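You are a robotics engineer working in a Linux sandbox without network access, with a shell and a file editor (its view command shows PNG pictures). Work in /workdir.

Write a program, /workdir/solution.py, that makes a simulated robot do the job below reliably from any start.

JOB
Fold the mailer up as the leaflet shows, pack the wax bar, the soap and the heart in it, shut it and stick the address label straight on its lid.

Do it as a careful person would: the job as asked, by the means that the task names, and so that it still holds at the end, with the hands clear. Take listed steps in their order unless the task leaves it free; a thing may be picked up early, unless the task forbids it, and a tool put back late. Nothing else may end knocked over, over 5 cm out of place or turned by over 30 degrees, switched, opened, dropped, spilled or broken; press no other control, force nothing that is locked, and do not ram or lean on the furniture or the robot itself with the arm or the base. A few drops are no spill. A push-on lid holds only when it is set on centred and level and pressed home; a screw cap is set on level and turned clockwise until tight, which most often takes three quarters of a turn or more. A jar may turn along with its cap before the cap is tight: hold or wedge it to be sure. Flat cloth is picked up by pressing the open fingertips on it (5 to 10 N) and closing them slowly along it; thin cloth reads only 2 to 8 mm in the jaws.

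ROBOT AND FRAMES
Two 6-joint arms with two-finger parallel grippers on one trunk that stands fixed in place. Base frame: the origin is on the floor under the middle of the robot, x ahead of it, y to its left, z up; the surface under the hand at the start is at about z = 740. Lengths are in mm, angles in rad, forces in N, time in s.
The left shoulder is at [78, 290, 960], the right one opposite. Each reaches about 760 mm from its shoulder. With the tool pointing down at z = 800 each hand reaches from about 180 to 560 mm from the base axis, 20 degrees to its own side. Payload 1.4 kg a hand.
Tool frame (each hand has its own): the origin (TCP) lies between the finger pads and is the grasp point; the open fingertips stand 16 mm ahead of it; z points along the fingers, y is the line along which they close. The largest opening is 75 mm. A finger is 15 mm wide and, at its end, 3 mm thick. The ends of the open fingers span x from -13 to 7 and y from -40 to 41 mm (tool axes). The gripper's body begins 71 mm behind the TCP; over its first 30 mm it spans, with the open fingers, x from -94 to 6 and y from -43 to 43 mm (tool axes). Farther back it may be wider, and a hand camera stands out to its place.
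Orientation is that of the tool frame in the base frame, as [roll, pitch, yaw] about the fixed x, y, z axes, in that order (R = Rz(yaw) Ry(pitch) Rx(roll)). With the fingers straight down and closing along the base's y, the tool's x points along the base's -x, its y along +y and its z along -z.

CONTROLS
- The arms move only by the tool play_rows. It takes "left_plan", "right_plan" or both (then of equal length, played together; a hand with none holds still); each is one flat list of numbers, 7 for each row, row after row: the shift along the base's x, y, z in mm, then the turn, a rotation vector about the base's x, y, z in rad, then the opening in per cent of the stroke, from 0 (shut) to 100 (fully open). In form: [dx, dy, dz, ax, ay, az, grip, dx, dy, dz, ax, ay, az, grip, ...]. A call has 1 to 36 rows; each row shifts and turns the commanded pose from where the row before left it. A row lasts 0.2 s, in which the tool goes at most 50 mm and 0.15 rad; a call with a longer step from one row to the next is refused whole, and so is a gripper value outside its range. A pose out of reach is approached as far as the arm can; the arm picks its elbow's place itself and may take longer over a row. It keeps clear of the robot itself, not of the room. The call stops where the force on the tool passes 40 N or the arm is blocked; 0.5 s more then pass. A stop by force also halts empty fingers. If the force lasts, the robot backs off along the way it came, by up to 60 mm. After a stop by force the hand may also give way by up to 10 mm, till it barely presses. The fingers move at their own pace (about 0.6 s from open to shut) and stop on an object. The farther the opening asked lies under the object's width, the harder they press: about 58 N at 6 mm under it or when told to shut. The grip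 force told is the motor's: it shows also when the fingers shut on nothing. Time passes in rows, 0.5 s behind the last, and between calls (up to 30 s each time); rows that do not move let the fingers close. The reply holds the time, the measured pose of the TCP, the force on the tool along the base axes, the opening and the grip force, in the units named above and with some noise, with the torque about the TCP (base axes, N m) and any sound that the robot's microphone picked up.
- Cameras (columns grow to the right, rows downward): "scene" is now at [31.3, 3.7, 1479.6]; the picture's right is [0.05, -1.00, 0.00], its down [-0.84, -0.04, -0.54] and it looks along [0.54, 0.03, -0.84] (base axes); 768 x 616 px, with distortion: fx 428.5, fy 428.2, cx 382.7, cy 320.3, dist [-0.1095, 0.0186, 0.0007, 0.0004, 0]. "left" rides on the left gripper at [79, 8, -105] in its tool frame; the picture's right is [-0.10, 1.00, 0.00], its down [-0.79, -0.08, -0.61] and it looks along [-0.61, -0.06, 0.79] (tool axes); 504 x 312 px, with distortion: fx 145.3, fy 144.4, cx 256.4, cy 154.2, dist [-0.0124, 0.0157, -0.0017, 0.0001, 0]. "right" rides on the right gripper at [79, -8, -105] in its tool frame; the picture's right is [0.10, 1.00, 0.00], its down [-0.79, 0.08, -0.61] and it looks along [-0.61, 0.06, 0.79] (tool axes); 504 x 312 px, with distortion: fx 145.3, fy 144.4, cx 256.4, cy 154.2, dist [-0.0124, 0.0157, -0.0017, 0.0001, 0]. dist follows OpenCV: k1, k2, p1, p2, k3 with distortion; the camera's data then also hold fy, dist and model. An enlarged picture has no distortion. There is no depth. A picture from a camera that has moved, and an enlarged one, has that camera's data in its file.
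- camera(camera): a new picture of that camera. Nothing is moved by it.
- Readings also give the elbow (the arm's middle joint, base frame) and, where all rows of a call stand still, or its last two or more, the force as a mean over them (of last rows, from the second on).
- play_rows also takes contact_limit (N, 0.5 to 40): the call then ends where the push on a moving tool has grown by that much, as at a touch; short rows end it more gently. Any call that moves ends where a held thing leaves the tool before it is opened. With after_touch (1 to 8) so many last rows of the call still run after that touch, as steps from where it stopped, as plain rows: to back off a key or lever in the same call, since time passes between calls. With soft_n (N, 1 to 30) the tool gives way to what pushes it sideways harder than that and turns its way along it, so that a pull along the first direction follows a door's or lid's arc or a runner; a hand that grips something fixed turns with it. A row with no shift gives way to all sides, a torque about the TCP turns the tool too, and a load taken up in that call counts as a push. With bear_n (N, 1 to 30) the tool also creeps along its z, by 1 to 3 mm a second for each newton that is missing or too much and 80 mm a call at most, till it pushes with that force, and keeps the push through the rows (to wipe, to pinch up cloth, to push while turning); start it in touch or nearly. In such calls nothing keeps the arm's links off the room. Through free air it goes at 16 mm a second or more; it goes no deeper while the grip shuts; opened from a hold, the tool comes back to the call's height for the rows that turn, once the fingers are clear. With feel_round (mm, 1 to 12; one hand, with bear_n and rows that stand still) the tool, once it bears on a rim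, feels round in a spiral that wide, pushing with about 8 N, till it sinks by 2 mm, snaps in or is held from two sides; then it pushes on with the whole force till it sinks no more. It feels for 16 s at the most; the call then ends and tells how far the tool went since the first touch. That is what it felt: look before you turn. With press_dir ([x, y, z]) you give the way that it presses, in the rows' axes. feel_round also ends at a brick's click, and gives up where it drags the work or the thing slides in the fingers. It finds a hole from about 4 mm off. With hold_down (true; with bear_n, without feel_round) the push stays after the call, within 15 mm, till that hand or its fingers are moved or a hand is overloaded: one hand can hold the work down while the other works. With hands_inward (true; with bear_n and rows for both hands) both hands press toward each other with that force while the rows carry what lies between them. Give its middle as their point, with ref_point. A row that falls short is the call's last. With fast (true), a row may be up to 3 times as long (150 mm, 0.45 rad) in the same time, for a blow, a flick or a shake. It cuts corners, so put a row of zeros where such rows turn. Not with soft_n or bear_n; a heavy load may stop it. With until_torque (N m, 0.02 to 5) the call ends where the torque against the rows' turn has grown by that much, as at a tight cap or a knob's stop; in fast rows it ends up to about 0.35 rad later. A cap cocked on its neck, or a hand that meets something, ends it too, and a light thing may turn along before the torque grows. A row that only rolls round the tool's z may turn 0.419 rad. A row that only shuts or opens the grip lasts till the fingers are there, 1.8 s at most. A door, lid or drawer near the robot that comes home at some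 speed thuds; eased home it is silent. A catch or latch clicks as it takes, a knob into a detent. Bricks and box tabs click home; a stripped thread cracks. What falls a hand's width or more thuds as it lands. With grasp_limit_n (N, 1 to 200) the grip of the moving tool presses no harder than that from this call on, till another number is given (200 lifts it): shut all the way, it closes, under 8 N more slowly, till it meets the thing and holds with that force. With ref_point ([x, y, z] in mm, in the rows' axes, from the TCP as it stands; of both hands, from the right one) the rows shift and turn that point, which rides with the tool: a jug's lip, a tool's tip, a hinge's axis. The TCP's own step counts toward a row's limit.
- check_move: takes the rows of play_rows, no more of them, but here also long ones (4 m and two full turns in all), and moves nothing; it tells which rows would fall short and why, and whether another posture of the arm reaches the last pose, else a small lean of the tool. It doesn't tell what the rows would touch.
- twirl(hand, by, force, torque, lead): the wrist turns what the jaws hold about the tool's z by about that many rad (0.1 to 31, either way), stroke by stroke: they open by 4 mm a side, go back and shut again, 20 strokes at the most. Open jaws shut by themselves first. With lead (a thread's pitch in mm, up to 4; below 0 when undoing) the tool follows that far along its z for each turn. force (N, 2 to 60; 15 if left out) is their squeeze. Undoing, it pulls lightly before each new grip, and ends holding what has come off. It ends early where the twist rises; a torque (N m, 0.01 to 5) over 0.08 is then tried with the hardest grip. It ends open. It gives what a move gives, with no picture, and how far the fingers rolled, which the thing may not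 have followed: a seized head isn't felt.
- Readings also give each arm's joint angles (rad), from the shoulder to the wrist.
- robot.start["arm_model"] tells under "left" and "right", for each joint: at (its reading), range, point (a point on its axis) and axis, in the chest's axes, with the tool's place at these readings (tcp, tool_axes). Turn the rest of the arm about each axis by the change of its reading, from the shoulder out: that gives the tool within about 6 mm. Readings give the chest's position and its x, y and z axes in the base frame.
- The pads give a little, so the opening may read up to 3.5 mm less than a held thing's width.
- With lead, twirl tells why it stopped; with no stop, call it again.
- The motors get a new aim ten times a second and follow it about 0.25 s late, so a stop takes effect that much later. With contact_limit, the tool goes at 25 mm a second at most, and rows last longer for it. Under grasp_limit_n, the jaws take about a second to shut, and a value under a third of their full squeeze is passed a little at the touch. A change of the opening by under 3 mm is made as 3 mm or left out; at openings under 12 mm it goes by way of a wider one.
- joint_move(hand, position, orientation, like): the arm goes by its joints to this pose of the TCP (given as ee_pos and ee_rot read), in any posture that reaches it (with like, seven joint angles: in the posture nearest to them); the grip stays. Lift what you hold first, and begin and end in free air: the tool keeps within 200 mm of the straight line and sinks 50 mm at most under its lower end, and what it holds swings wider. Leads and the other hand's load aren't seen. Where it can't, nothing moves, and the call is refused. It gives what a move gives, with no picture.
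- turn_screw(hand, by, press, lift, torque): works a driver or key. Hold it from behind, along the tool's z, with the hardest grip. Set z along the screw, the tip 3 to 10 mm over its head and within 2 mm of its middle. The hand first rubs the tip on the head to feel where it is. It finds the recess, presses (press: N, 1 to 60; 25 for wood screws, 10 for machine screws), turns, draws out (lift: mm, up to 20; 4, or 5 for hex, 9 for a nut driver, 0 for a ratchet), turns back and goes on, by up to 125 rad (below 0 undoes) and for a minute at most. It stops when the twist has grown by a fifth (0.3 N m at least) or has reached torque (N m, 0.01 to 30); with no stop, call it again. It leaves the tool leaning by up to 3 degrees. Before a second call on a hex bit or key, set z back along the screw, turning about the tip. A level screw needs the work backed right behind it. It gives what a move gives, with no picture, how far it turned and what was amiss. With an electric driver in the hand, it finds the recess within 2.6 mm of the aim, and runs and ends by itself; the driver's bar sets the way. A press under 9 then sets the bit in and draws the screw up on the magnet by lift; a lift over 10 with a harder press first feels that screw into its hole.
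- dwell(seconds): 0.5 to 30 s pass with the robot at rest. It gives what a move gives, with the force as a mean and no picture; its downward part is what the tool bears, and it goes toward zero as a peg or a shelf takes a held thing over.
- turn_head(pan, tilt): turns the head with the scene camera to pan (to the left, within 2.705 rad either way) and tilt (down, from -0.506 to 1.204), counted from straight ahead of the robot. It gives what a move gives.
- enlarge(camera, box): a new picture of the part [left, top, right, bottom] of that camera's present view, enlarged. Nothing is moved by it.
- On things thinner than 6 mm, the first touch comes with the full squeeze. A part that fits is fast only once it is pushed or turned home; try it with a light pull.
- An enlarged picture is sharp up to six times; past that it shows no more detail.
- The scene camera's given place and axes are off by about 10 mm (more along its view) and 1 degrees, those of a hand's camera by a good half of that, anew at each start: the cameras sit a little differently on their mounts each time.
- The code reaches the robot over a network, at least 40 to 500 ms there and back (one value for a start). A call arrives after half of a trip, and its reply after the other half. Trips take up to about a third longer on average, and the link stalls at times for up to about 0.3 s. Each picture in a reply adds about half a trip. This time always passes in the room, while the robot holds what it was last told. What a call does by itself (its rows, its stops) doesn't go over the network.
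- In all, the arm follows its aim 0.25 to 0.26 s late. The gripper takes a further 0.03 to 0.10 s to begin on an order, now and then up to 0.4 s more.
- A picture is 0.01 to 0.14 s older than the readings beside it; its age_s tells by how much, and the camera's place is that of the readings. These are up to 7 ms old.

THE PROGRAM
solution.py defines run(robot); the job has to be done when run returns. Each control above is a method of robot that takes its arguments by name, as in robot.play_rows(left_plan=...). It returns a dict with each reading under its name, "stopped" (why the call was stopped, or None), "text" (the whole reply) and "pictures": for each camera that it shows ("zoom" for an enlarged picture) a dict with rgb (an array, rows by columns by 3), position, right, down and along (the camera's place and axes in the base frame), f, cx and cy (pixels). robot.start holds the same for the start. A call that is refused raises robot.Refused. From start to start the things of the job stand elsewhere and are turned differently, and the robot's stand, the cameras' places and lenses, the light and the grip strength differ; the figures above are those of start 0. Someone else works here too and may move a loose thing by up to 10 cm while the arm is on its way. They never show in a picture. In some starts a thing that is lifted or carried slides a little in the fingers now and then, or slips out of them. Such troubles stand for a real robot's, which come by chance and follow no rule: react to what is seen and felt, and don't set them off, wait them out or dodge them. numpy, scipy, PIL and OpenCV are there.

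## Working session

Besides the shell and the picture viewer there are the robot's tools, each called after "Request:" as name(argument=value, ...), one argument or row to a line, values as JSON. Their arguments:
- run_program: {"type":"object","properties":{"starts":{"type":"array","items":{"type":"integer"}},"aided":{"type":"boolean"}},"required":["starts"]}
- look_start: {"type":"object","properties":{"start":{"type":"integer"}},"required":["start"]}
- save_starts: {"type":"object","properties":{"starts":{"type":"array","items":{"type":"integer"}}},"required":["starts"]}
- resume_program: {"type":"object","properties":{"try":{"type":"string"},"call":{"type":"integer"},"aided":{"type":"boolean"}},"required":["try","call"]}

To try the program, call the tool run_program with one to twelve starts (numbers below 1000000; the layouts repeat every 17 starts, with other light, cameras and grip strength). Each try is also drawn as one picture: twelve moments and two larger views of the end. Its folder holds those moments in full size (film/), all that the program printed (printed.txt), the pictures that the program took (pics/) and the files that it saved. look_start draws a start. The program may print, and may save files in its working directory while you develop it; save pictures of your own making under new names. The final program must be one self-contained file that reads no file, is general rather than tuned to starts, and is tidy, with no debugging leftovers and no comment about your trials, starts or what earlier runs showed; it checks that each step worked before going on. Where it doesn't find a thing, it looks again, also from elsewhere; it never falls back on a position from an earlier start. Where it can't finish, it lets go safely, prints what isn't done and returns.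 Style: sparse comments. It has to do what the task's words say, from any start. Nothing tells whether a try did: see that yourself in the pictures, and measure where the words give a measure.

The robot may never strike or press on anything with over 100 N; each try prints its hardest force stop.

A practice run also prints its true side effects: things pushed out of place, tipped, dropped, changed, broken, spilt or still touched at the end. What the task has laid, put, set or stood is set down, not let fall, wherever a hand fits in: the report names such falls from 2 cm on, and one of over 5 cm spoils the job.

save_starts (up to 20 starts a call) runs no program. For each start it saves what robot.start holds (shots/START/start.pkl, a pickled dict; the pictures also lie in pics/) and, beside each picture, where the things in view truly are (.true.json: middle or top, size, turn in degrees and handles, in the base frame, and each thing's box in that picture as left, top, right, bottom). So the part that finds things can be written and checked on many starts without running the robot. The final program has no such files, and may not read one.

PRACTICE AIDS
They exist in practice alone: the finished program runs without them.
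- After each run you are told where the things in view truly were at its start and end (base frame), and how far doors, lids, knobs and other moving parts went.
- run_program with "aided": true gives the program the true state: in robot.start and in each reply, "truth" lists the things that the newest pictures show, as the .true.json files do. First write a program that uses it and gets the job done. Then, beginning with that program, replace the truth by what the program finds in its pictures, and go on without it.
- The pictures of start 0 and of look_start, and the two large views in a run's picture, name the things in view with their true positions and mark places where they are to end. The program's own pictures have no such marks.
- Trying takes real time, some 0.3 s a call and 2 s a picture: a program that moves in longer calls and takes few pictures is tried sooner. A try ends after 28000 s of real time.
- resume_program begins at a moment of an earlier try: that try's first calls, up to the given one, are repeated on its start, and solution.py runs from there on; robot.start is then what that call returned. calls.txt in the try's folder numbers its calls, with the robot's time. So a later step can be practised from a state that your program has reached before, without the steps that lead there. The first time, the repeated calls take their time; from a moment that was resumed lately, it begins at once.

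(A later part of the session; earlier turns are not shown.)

```bash
cd /workdir && cat dev/tidy.py && cat src/label.py src/shut.py
```

```text
# src/*.py without the debugging calls -> the final program (argv[1], default solution.py)
import ast,re,sys,os
os.chdir('/workdir')
DEBUG={'Q','S','V','LS','keep','log','show','low_room'}
HEADS={'kin':'Geometry and kinematics','vis0':'Pictures and the flat blank','rig':'Arms and cameras','model':'Models of the mailer and the arms',
       'track':'Finding the folded mailer','calib':'Calibration','slide':'Sliding the flat blank','bench':'Working on the mailer','fold':'Walls and ears',
       'shut':'Lid','goods':'Goods','label':'Label','main':'The job'}
def debug(n):
    if isinstance(n,ast.Expr) and isinstance(n.value,ast.Call) and isinstance(n.value.func,ast.Name): return n.value.func.id in DEBUG
    return isinstance(n,ast.If) and not n.orelse and (ast.unparse(n.test)=='DEEP' or all(map(debug,n.body)))
def strip(s):
    while True:
        hits=[n for n in ast.walk(ast.parse(s)) if debug(n)]
        if not hits: return s
        n=hits[0]; lines=s.split('\n'); assert n.lineno==n.end_lineno,lines[n.lineno-1]
        l=lines[n.lineno-1]; a,z=l[:n.col_offset],l[n.end_col_offset:]
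        l=a.rstrip('; ')+z if a.strip() else a+z.lstrip('; ')
        lines[n.lineno-1:n.lineno]=[l] if l.strip() else []
        s='\n'.join(lines)
out=open('src/head.txt').read()
for f in open('dev/order.txt').read().split():
    s=strip(open(f).read()); name=os.path.basename(f)[:-3]
    if name=='kin':
        imports,s=s.split('\n\nL, R =',1); out+=imports; s='L, R ='+s
    out=out.rstrip('\n')+'\n\n\n'+(f'# ---- {HEADS[name]} ----\n\n' if name in HEADS else '')+s.strip('\n')+'\n'
def fold_line(l,stack):
    """stack: columns of the brackets that are open at the line's start"""
    if len(l)<=120: return [l]
    st=list(stack); cands=[]; q=None
    for i,ch in enumerate(l):
        if q: q=None if ch==q else q; continue
        if ch in '"\'': q=ch
        elif ch in '([{': st.append(i+1)
        elif ch in ')]}': st.pop()
        elif ch==' ' and st and l[:i].strip() and i<=120:
            rank=0 if re.match(r' (for|if) ',l[i:]) else 1 if l[i-1]==',' else 2 if re.match(r' (and|or|[+*&@]) ',l[i:]) else None
            if rank is not None and st[-1]+len(l)-i-1<=120: cands.append((len(st),rank,-i,list(st)))
    if not cands: return [l]
    _,_,i,st=min(cands)
    return [l[:-i]]+fold_line(' '*st[-1]+l[-i+1:],st)
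def rewrap(s):
    import tokenize,io
    opens={}; st=[]; row=0
    for t in tokenize.generate_tokens(io.StringIO(s).readline):
        if t.start[0]>row: row=t.start[0]; opens[row]=list(st)
        if t.type==tokenize.OP and t.string in '([{': st.append(t.end[1])
        if t.type==tokenize.OP and t.string in ')]}': st.pop()
    new='\n'.join(x for i,l in enumerate(s.split('\n')) for x in fold_line(l,opens.get(i+1,[])))
    assert ast.dump(ast.parse(new))==ast.dump(ast.parse(s)); return new
out=re.sub(r'\n{4,}','\n\n\n',rewrap(out))
open(sys.argv[1] if len(sys.argv)>1 else 'solution.py','w').write(out)
tree=ast.parse(out)
words=re.findall(r'\w+',out)
for n in ast.walk(tree):
    if isinstance(n,(ast.FunctionDef,ast.ClassDef)) and words.count(n.name)<2 and n.name not in('run','__init__'): print('unused',n.name)
    if isinstance(n,ast.FunctionDef):
        loads={m.id for m in ast.walk(n) if isinstance(m,ast.Name) and isinstance(m.ctx,ast.Load)}
        stores={m.id for m in ast.walk(n) if isinstance(m,ast.Name) and isinstance(m.ctx,ast.Store)}|{a.arg for a in n.args.args}
        if stores-loads-{'_','self'}: print('unread in',n.name,stores-loads-{'_','self'})
for n in tree.body:
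    if isinstance(n,ast.Assign):
        for m in ast.walk(n):
            if isinstance(m,ast.Name) and isinstance(m.ctx,ast.Store) and words.count(m.id)<2: print('unused',m.id)
import builtins
known={m.id for m in ast.walk(tree) if isinstance(m,ast.Name) and isinstance(m.ctx,ast.Store)}|{n.name for n in ast.walk(tree) if isinstance(n,(ast.FunctionDef,ast.ClassDef,ast.ExceptHandler))}|{a.arg for a in ast.walk(tree) if isinstance(a,ast.arg)}|{a.asname or a.name for a in ast.walk(tree) if isinstance(a,ast.alias)}|set(dir(builtins))
print('undefined',{m.id for m in ast.walk(tree) if isinstance(m,ast.Name)}-known)
L=out.split('\n'); print(len(L),'lines;',sum(len(l)>120 for l in L),'over 120;',sum(len(l)>130 for l in L),'over 130;',sum(len(l)>140 for l in L),'over 140')


LABEL = flat_outline(vec((32, -42), (32, 42)))
FEEDER_TOP = 816.5


def whiteness(view, blot):
    return cv2.morphologyEx(view.rgb.min(2), cv2.MORPH_CLOSE, np.ones((blot, blot), np.uint8)).astype(np.float32)


def search_label(view, hidden, middle, reach, yaws):
    """Where on the level of middle a white label stands out most from the ground round it."""
    cell, k = 2.5, 29
    n = int(reach / cell) + k
    grid = middle + cell * np.moveaxis(np.mgrid[-n:n + 1, -n:n + 1, :1], 0, -1)[:, :, 0]
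    uv = view.project(grid)
    white = np.log(view.sample(whiteness(view, 3), uv, 90) + 15)
    white[view.sample(hidden, uv) > 0.5] = np.log(90)
    best = (-1e9, None)
    for yaw in yaws:
        inner, outer = stencil(LABEL, yaw, cell, k), stencil(LABEL + 12 * np.sign(LABEL), yaw, cell, k)
        outer[inner > 0] = 0
        score = cv2.matchTemplate(white, inner / inner.sum() - outer / outer.sum(), cv2.TM_CCORR)
        i, j = np.unravel_index(score.argmax(), score.shape)
        best = max(best, (score[i, j], pose(grid[i + k, j + k], turn(Z, yaw))), key=lambda b: b[0])
    return best[1]


def fit_label(view, hidden, place, spread, reaches=(14, 8, 4, 2, 2)):
    """Fits the label's pose, free to change by about spread; gives it with the share of its rim that fits."""
    rim, along = (np.column_stack([p, np.zeros(len(p))]) for p in along_polygon(LABEL, 2.0))
    scale = view.f[0] / np.linalg.norm(place[:3, 3] - view.pose[:3, 3])
    white, x = whiteness(view, int(3 * scale) | 1), np.zeros(6)

    def model(x):
        return place @ nudge(x * spread * np.repeat((1, DEG), 3))

    for reach in scale * vec(*reaches) / 1.5:
        uv = view.project(apply(model(x), rim))
        normal = view.project(apply(model(x), rim + np.cross(along, Z))) - uv
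        side = view.project(apply(model(x), rim + along)) - uv
        across = side[:, ::-1] * (1, -1) / (np.linalg.norm(side, axis=1, keepdims=True) + 1e-9)
        normal = across * np.sign((across * normal).sum(1, keepdims=True))
        s = np.arange(-reach - 2, reach + 2.01, 0.25)
        line = ndimage.gaussian_filter1d(view.sample(white, uv[:, None] + s[:, None] * normal[:, None]), 2, axis=1)
        drop = (line[:, :-16] - line[:, 16:]) * np.minimum(line[:, :-16] / np.percentile(line, 85), 1) ** 3
        uv = uv + s[8 + drop.argmax(1), None] * normal
        free = view.inside(uv, 4) & (view.sample(hidden, uv) < 0.5)
        ok = free & (drop.max(1) > 0.2 * np.percentile(line, 85))

        def error(x):
            return np.concatenate([((view.project(apply(model(x), rim)) - uv) * normal).sum(1) * ok, 0.3 * x])

        fit = optimize.least_squares(error, x, loss="cauchy", f_scale=max(reach / 4, 0.7), max_nfev=15)
        x = fit.x
    return model(x), (ok & (np.abs(fit.fun[:-6]) < max(1.2, 0.7 * scale))).sum() / max(free.sum(), 50)


def find_label(b):
    """Finds the label on its feeder, where need be with the right hand's camera."""
    rig, middle = b.rig, vec(450, -420, FEEDER_TOP)
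    for y in (None, -330, -450):
        if y:
            b.go(R, Way(hand_pose((400, y, FEEDER_TOP + 170), -10, 0, 180), 75))
        view = rig.hand_view(R) if y else rig.close_up(middle, 300)
        place = search_label(view, arm_mask(view, shapes_now(rig)), middle, 230, range(-180, 0, 4))
        view = view if y else rig.close_up(place[:3, 3], 110)
        place, share = fit_label(view, arm_mask(view, shapes_now(rig)), place, vec(10, 10, 0, 0, 0, 10))
        log('label', place[:3, 3], yaw_of(place), share)
        if share > 0.6:
            return place
    raise Failed("the label is not to be seen on its feeder")


def label_pinch(slant, roll, pitch=45, depth=14):
    """The hand's pose in the label's frame when it holds the label's near end."""
    return pose((0, depth - 42, 0), turn(X, -pitch) @ frame(turn(Z, slant) @ Y, roll * Z))


def take_label(b):
    """Peels the label off its feeder. Gives its pose in the hand."""
    rig, arm = b.rig, b.rig.arm[R]
    place = find_label(b)

    def merit(choice):
        shapes = [Shape(arm, backed(place @ label_pinch(*choice), back), 34) for back in (0, 50)]
        return min(min(s.room * 100, s.off_trunk(), 25) for s in shapes) - 0.2 * abs(choice[0])

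    choice = max(((slant, roll) for slant in range(-30, 11, 5) for roll in (1, -1)), key=merit); log(choice, merit(choice))
    b.go(R, Way(backed(place @ label_pinch(*choice), 45, 10), 34))
    view = rig.hand_view(R, [150, 60, 360, 190]); keep(view.rgb)
    place, share = fit_label(view, arm_mask(view, shapes_now(rig)[1:]), place, vec(10, 10, 3, 0, 0, 5))
    log('label', place[:3, 3], yaw_of(place), share)
    expect(share > 0.6, "the label is not where it was")
    place[:3, 3] = view.on_level(view.project(place[:3, 3]), FEEDER_TOP)[0]
    pinch = place @ label_pinch(*choice, 45, 14 + 2 * b.tries)
    rig.move({R: [backed(pinch, 25), pinch]}, 6)
    rig.settle(R, pinch[:3, 3])
    low = rig.way[R].t
    closing = [Way(shifted(low, 12 * s * Z), 34 * (1 - s)) for s in (0.2, 0.4, 0.6, 0.8, 1, 1, 1)]
    rig.move({R: closing}, grasp_limit_n=GRIP)
    rig.move({R: [shifted(low, 30 * Z), shifted(low, 90 * Z)]}, 6); LS(b, place, 'up', False)
    return inv(label_pinch(*choice, 0, 10))


def label_goal(b):
    return b.mailer.place @ pose((20, 0, 64))


def label_in_hand(rig, held):
    """The label's pose in the hand, with its shift and turn in the fingers as they are seen."""
    view, pinch = rig.close_up((rig.at(R) @ held)[:3, 3], 130), pose((0, -32, 0))
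    drooping = rig.at(R) @ held @ pinch @ pose((0, 0, 0), turn(X, -7)) @ inv(pinch)
    seen, share = fit_label(view, arm_mask(view, shapes_now(rig)), drooping, vec(5, 3, 1, 4, 1, 5), (20, 12, 6, 3, 2)); keep(view.rgb)
    change = inv(rig.at(R) @ held) @ seen
    log('in hand', share, change[:3, 3], rotvec(change[:3, :3]) / DEG)
    expect(share > 0.45, "the label is not in the fingers")
    return held @ pinch @ level(apply(change, pinch[:3, 3])[0], 0, yaw_of(change), 0) @ inv(pinch)


def stick_label(b, held):
    rig = b.rig

    def hanging(up, pitch=34):
        return label_goal(b) @ pose((0, 42, up), turn(X, -pitch)) @ pose((0, -42, 0)) @ inv(held)

    def finger(x, y, up=0.0, force=0.0):
        return Way(label_goal(b) @ hand_pose((x, y, up), -30, 8, 170), 0, -force * Z)

    for _ in range(3):
        b.bring(R, Way(hanging(90, 16), 0), 85)
        if b.unmoved():
            break
    for up in (80, 74):
        rig.move({R: hanging(up, 16)}, 10)
        held = label_in_hand(rig, held)
    goal = label_goal(b)
    rig.move({R: hanging(26)}, 14)
    rig.move({R: [hanging(12), hanging(3)]}, 4)
    rig.move({R: goal @ pose((0, -22, 1), turn(X, -28)) @ pose((0, 22, 0)) @ inv(held)}, 4); LS(b, goal, 'lying', False)
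    b.go(L, Way(backed(finger(0, 22).t, 20, 30), 0))
    rig.move({L: [finger(0, 22, 6), finger(0, 22), finger(0, 22, 0, 7)]}, 6)
    end = rig.way[R].t
    rig.move({R: [Way(end @ pose((0, 6 * np.sign(end[2, 1]), 0)), 14)] * 3})
    rig.move({R: [shifted(rig.way[R].t, -back * goal[:3, 1] + up * Z) for back, up in ((25, 0), (50, 30))]}, 4); LS(b, goal, 'off', False)
    b.park(R)
    rig.move({L: [finger(0, 22), finger(0, 22, 8)]}, 8)
    for x, y in ((0, -10), (0, -34), (-22, -34), (-22, 0), (-22, 34), (0, 34), (22, 34), (22, 0), (22, -34)):
        rig.move({L: [finger(x, y, 8), finger(x, y), finger(x, y, 0, 6), finger(x, y), finger(x, y, 8)]}, 12)
    b.leave(L)
    b.park(L); S(b, 'end', rad=150)


def check_label(b):
    rig = b.rig
    b.look()
    view = rig.close_up(label_goal(b)[:3, 3], 130)
    hidden = arm_mask(view, shapes_now(rig))
    place = search_label(view, hidden, label_goal(b)[:3, 3], 30, yaw_of(b.mailer.place) + np.arange(-20, 21, 4))
    place, share = fit_label(view, hidden, place, vec(10, 10, 0, 0, 0, 10))
    on_lid = inv(b.mailer.place) @ place; log('on lid', share, on_lid[:3, 3], yaw_of(on_lid))
    expect(share > 0.6 and abs(on_lid[0, 3]) < 55 and abs(on_lid[1, 3] - 1.5) < 16, "the label is not all on the lid")
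    expect(abs(yaw_of(on_lid)) < 5, "the label is askew")


def fold_tuck(b):
    rig, hand, a = b.rig, b.worker, b.mailer.angle
    flat = inv(b.mailer.bent({"back": 90, "lid": 0, "tuck": 0}).poses()["tuck"]) @ b.way((50, 59, 211), (50, 0, 0)).t

    def at(tuck, lid=0.0):
        return b.mailer.bent({"tuck": tuck, "lid": a["lid"] + lid}).poses()["tuck"] @ flat

    b.go(hand, Way(backed(at(a["tuck"]), 30, 15), 40))
    rig.move({hand: at(a["tuck"])}, 12)
    rig.grip(hand, 0, grasp_limit_n=25); Q(b, 'pinch', (0, 40, 190))
    rig.move({hand: [at(tuck, -tuck / 12) for tuck in np.linspace(a["tuck"], 93, 8)]}, 10)
    rig.ask("dwell", seconds=3); Q(b, 'over', (0, 40, 190)); S(b, 'over', (0, 20, 130))
    rig.move({hand: [at(75, -3), at(50)]}, 12); Q(b, 'back', (0, 40, 190))
    b.leave(hand, 35, 15, gap=40)
    a["tuck"] = 45


def twist_wing(b):
    """Breaks the wing's crease in a pinch: a push on the flat wing would bend the lid instead."""
    rig, hand, now = b.rig, b.worker, b.mailer.angle[b.name("wing")]
    flat = b.push("wing", {"wing": 0}, (124, 192, CARD / 2), (57, -b.mailer.angle["lid"], 0)).t

    def at(angle):
        return about(b.mailer.crease(b.name("wing")), angle) @ flat

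    b.go(hand, Way(backed(at(now), 40), 44))
    rig.move({hand: at(now)}, 12)
    rig.grip(hand, 0, grasp_limit_n=25); Q(b, 'pinch', (87 * b.side, 30, 130))
    rig.move({hand: [at(a) for a in np.linspace(now, 78, 6)] + [Way()] * 3}, 10); Q(b, 'twist', (87 * b.side, 30, 130))
    rig.move({hand: [at(55), at(38), Way(gap=30), Way(), backed(at(38), 40)]}, 12); Q(b, 'free', (87 * b.side, 30, 130))
    b.mailer.angle[b.name("wing")] = 35


def fold_wing(b, most):
    rig, hand = b.rig, b.worker

    def at(angle, force=0.0):
        tilt = curve(angle, {-25: 8, 0: 12, 30: 10, 120: -20, 155: -38})
        return b.push("wing", {"wing": angle}, (133, 180, -2), (57, tilt, 0), force)

    if b.mailer.angle[b.name("wing")] < 30:
        twist_wing(b)
    now = b.mailer.angle[b.name("wing")]
    b.go(hand, Way(backed(at(now - 30).t, 35), 0))
    rig.move({hand: [at(now - 30), at(now, 0.7)]}, 12)
    b.fold(hand, [at(a, curve(a, {45: 1.5, 75: 2.6, 100: 1.9})) for a in (*range(50, most - 7, 15), most) if a > now]); S(b, 'wing', (0, 20, 130))
    rig.move({hand: [at(a) for a in (most - 12, 120, 95)] + [backed(at(80).t, 30, 10)]}, 14); Q(b, 'rest', (87 * b.side, 30, 130))
    b.mailer.angle[b.name("wing")] = 90


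def lead_lid(b):
    """Wedges the corner of lid and tuck between the fingers and leads it down, the tuck behind the front wall."""
    rig, hand = b.rig, b.worker

    def corner(lid, tuck, across=0.0, along=0.0, gap=None):
        """The front finger on the tuck, pushing across and along the lid, and the rear one on the lid or a gap away."""
        def tips(angle):
            angles = {"lid": lid, "tuck": angle}
            return b.on("lid", (10, 210.9, 0), angles)[0], b.on("tuck", (10, 278.9, 0), angles)[0]

        rear, front = tips(max(tuck, 112))
        span, normal = rear - front, b.on("lid", Z, {"lid": lid})[1]
        gap = gap or np.linalg.norm(span)
        force, slope = across * normal + along * np.cross(X, normal), math.degrees(math.atan2(span[2], span[1]))
        way = b.way(tips(tuck)[1] + gap / 2 * unit(span), (33, 0, 0), force, gap)
        way.t = pose(way.t[:3, 3], turn(b.mailer.place[:3, 0], slope) @ way.t[:3, :3])
        return way

    lid = b.mailer.angle["lid"]
    b.approach(hand, Way(backed(corner(lid, 22, gap=66).t, 10, 10), 66))
    rig.move({hand: [corner(lid, 35, gap=66), corner(lid + 1, 60, 0.5, 1.5, 66), corner(lid + 3, 85, 0, 3, 64), corner(lid + 4, 106, 0, 4, 58)]}, 8); V(b, 'pushed', False)
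    rig.move({hand: [corner(lid + 4, 112, 0, 4)] * 3 + [corner(lid + 4, 121, 0, 3)] * 5}, grasp_limit_n=25); V(b, 'wedged', False)
    rig.move({hand: [corner(a, 121, 2.2, curve(a, {20: 3.0, 60: 1.5})) for a in np.linspace(lid + 4, 68, 7)[1:]]}, 6); V(b, 'led', False)


def press_lid(b):
    """Presses the lid with the rear finger while the front one clears the front wall. Tells whether it went home."""
    rig, hand = b.rig, b.worker

    def pressing(lid, force, gap=62):
        return b.push("lid", {"lid": lid}, (10, 205, 0), (22, -25, 0), force, gap=gap, off=(0, -gap / 2, 0))

    if b.parked(hand):
        b.approach(hand, pressing(45, 0))
    else:
        rig.move({hand: pressing(70, 2.5, 42)}, 6); V(b, 'swung', False)
    rig.move({hand: [pressing(a, f) for a, f in ((71, 2.5), (72, 2.5), (80, 3.5), (90, 4))]}, 6); V(b, 'down', False)
    for f in (8, 14):
        rig.move({hand: Way(force=-f * Z)}); Q(b, 'f', (0, -50, 60))
    rig.ask("dwell", seconds=3)
    height = rig.tip(hand)[2] - TABLE
    b.leave(hand); Q(b, 'off', (0, -50, 60))
    return height < 60
```

```bash
cd /workdir && cat dev/tidy.py && cat src/head.txt && python3 dev/tidy.py && python3 -m py_compile solution.py && wc solution.py
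```

```text
# src/*.py without the debugging calls -> the final program (argv[1], default solution.py)
import ast,re,sys,os
os.chdir('/workdir')
DEBUG={'Q','S','V','LS','keep','log','show','low_room'}
HEADS={'kin':'Geometry and kinematics','vis0':'Pictures and the flat blank','rig':'Arms and cameras','model':'Models of the mailer and the arms',
       'track':'Finding the folded mailer','calib':'Calibration','slide':'Sliding the flat blank','bench':'Working on the mailer','fold':'Walls and ears',
       'shut':'Lid','goods':'Goods','label':'Label','main':'The job'}
def debug(n):
    if isinstance(n,ast.Expr) and isinstance(n.value,ast.Call) and isinstance(n.value.func,ast.Name): return n.value.func.id in DEBUG
    return isinstance(n,ast.If) and not n.orelse and (ast.unparse(n.test)=='DEEP' or all(map(debug,n.body)))
def strip(s):
    while True:
        hits=[n for n in ast.walk(ast.parse(s)) if debug(n)]
        if not hits: return s
        n=hits[0]; lines=s.split('\n'); assert n.lineno==n.end_lineno,lines[n.lineno-1]
        l=lines[n.lineno-1]; a,z=l[:n.col_offset],l[n.end_col_offset:]
        l=a.rstrip('; ')+z if a.strip() else a+z.lstrip('; ')
        lines[n.lineno-1:n.lineno]=[l] if l.strip() else []
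        s='\n'.join(lines)
out=open('src/head.txt').read()
for f in open('dev/order.txt').read().split():
    s=strip(open(f).read()); name=os.path.basename(f)[:-3]
    if name=='kin':
        imports,s=s.split('\n\nL, R =',1); out+=imports; s='L, R ='+s
    out=out.rstrip('\n')+'\n\n\n'+(f'# ---- {HEADS[name]} ----\n\n' if name in HEADS else '')+s.strip('\n')+'\n'
def fold_line(l,stack):
    """stack: columns of the brackets that are open at the line's start"""
    if len(l)<=120: return [l]
    st=list(stack); cands=[]; q=None
    for i,ch in enumerate(l):
        if q: q=None if ch==q else q; continue
        if ch in '"\'': q=ch
        elif ch in '([{': st.append(i+1)
        elif ch in ')]}': st.pop()
        elif ch==' ' and st and l[:i].strip() and i<=120:
            rank=0 if re.match(r' (for|if) ',l[i:]) else 1 if l[i-1]==',' else 2 if re.match(r' (and|or|[+*&@]) ',l[i:]) else None
            if rank is not None and st[-1]+len(l)-i-1<=120: cands.append((len(st),rank,-i,list(st)))
    if not cands: return [l]
    _,_,i,st=min(cands)
    return [l[:-i]]+fold_line(' '*st[-1]+l[-i+1:],st)
def rewrap(s):
    import tokenize,io
    opens={}; st=[]; row=0
    for t in tokenize.generate_tokens(io.StringIO(s).readline):
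        if t.start[0]>row: row=t.start[0]; opens[row]=list(st)
        if t.type==tokenize.OP and t.string in '([{': st.append(t.end[1])
        if t.type==tokenize.OP and t.string in ')]}': st.pop()
    new='\n'.join(x for i,l in enumerate(s.split('\n')) for x in fold_line(l,opens.get(i+1,[])))
    assert ast.dump(ast.parse(new))==ast.dump(ast.parse(s)); return new
out=re.sub(r'\n{4,}','\n\n\n',rewrap(out))
open(sys.argv[1] if len(sys.argv)>1 else 'solution.py','w').write(out)
tree=ast.parse(out)
words=re.findall(r'\w+',out)
for n in ast.walk(tree):
    if isinstance(n,(ast.FunctionDef,ast.ClassDef)) and words.count(n.name)<2 and n.name not in('run','__init__'): print('unused',n.name)
    if isinstance(n,ast.FunctionDef):
        loads={m.id for m in ast.walk(n) if isinstance(m,ast.Name) and isinstance(m.ctx,ast.Load)}
        stores={m.id for m in ast.walk(n) if isinstance(m,ast.Name) and isinstance(m.ctx,ast.Store)}|{a.arg for a in n.args.args}
        if stores-loads-{'_','self'}: print('unread in',n.name,stores-loads-{'_','self'})
for n in tree.body:
    if isinstance(n,ast.Assign):
        for m in ast.walk(n):
            if isinstance(m,ast.Name) and isinstance(m.ctx,ast.Store) and words.count(m.id)<2: print('unused',m.id)
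import builtins
known={m.id for m in ast.walk(tree) if isinstance(m,ast.Name) and isinstance(m.ctx,ast.Store)}|{n.name for n in ast.walk(tree) if isinstance(n,(ast.FunctionDef,ast.ClassDef,ast.ExceptHandler))}|{a.arg for a in ast.walk(tree) if isinstance(a,ast.arg)}|{a.asname or a.name for a in ast.walk(tree) if isinstance(a,ast.alias)}|set(dir(builtins))
print('undefined',{m.id for m in ast.walk(tree) if isinstance(m,ast.Name)}-known)
L=out.split('\n'); print(len(L),'lines;',sum(len(l)>120 for l in L),'over 120;',sum(len(l)>130 for l in L),'over 130;',sum(len(l)>140 for l in L),'over 140')
"""Folds the mailer, packs the wax bar, the soap and the heart, shuts the lid and sticks the label on.

The cameras and arms are first calibrated on the flat blank. A hinged model of the mailer, fitted to the
pictures, then places every move and checks every step. Lengths are in mm, forces in N and, unless they
are joint angles, angles in degrees.
"""

undefined set()
2222 lines; 0 over 120; 0 over 130; 0 over 140
 2221 13268 97916 solution.py
```

```bash
cd /workdir; ls runs | tail -15
```

```text
091_start87
092_start66
093_start66
094_start101
094_start113
094_start114
094_start115
094_start116
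094_start117
094_start118
094_start119
094_start120
094_start121
094_start122
094_start66
```

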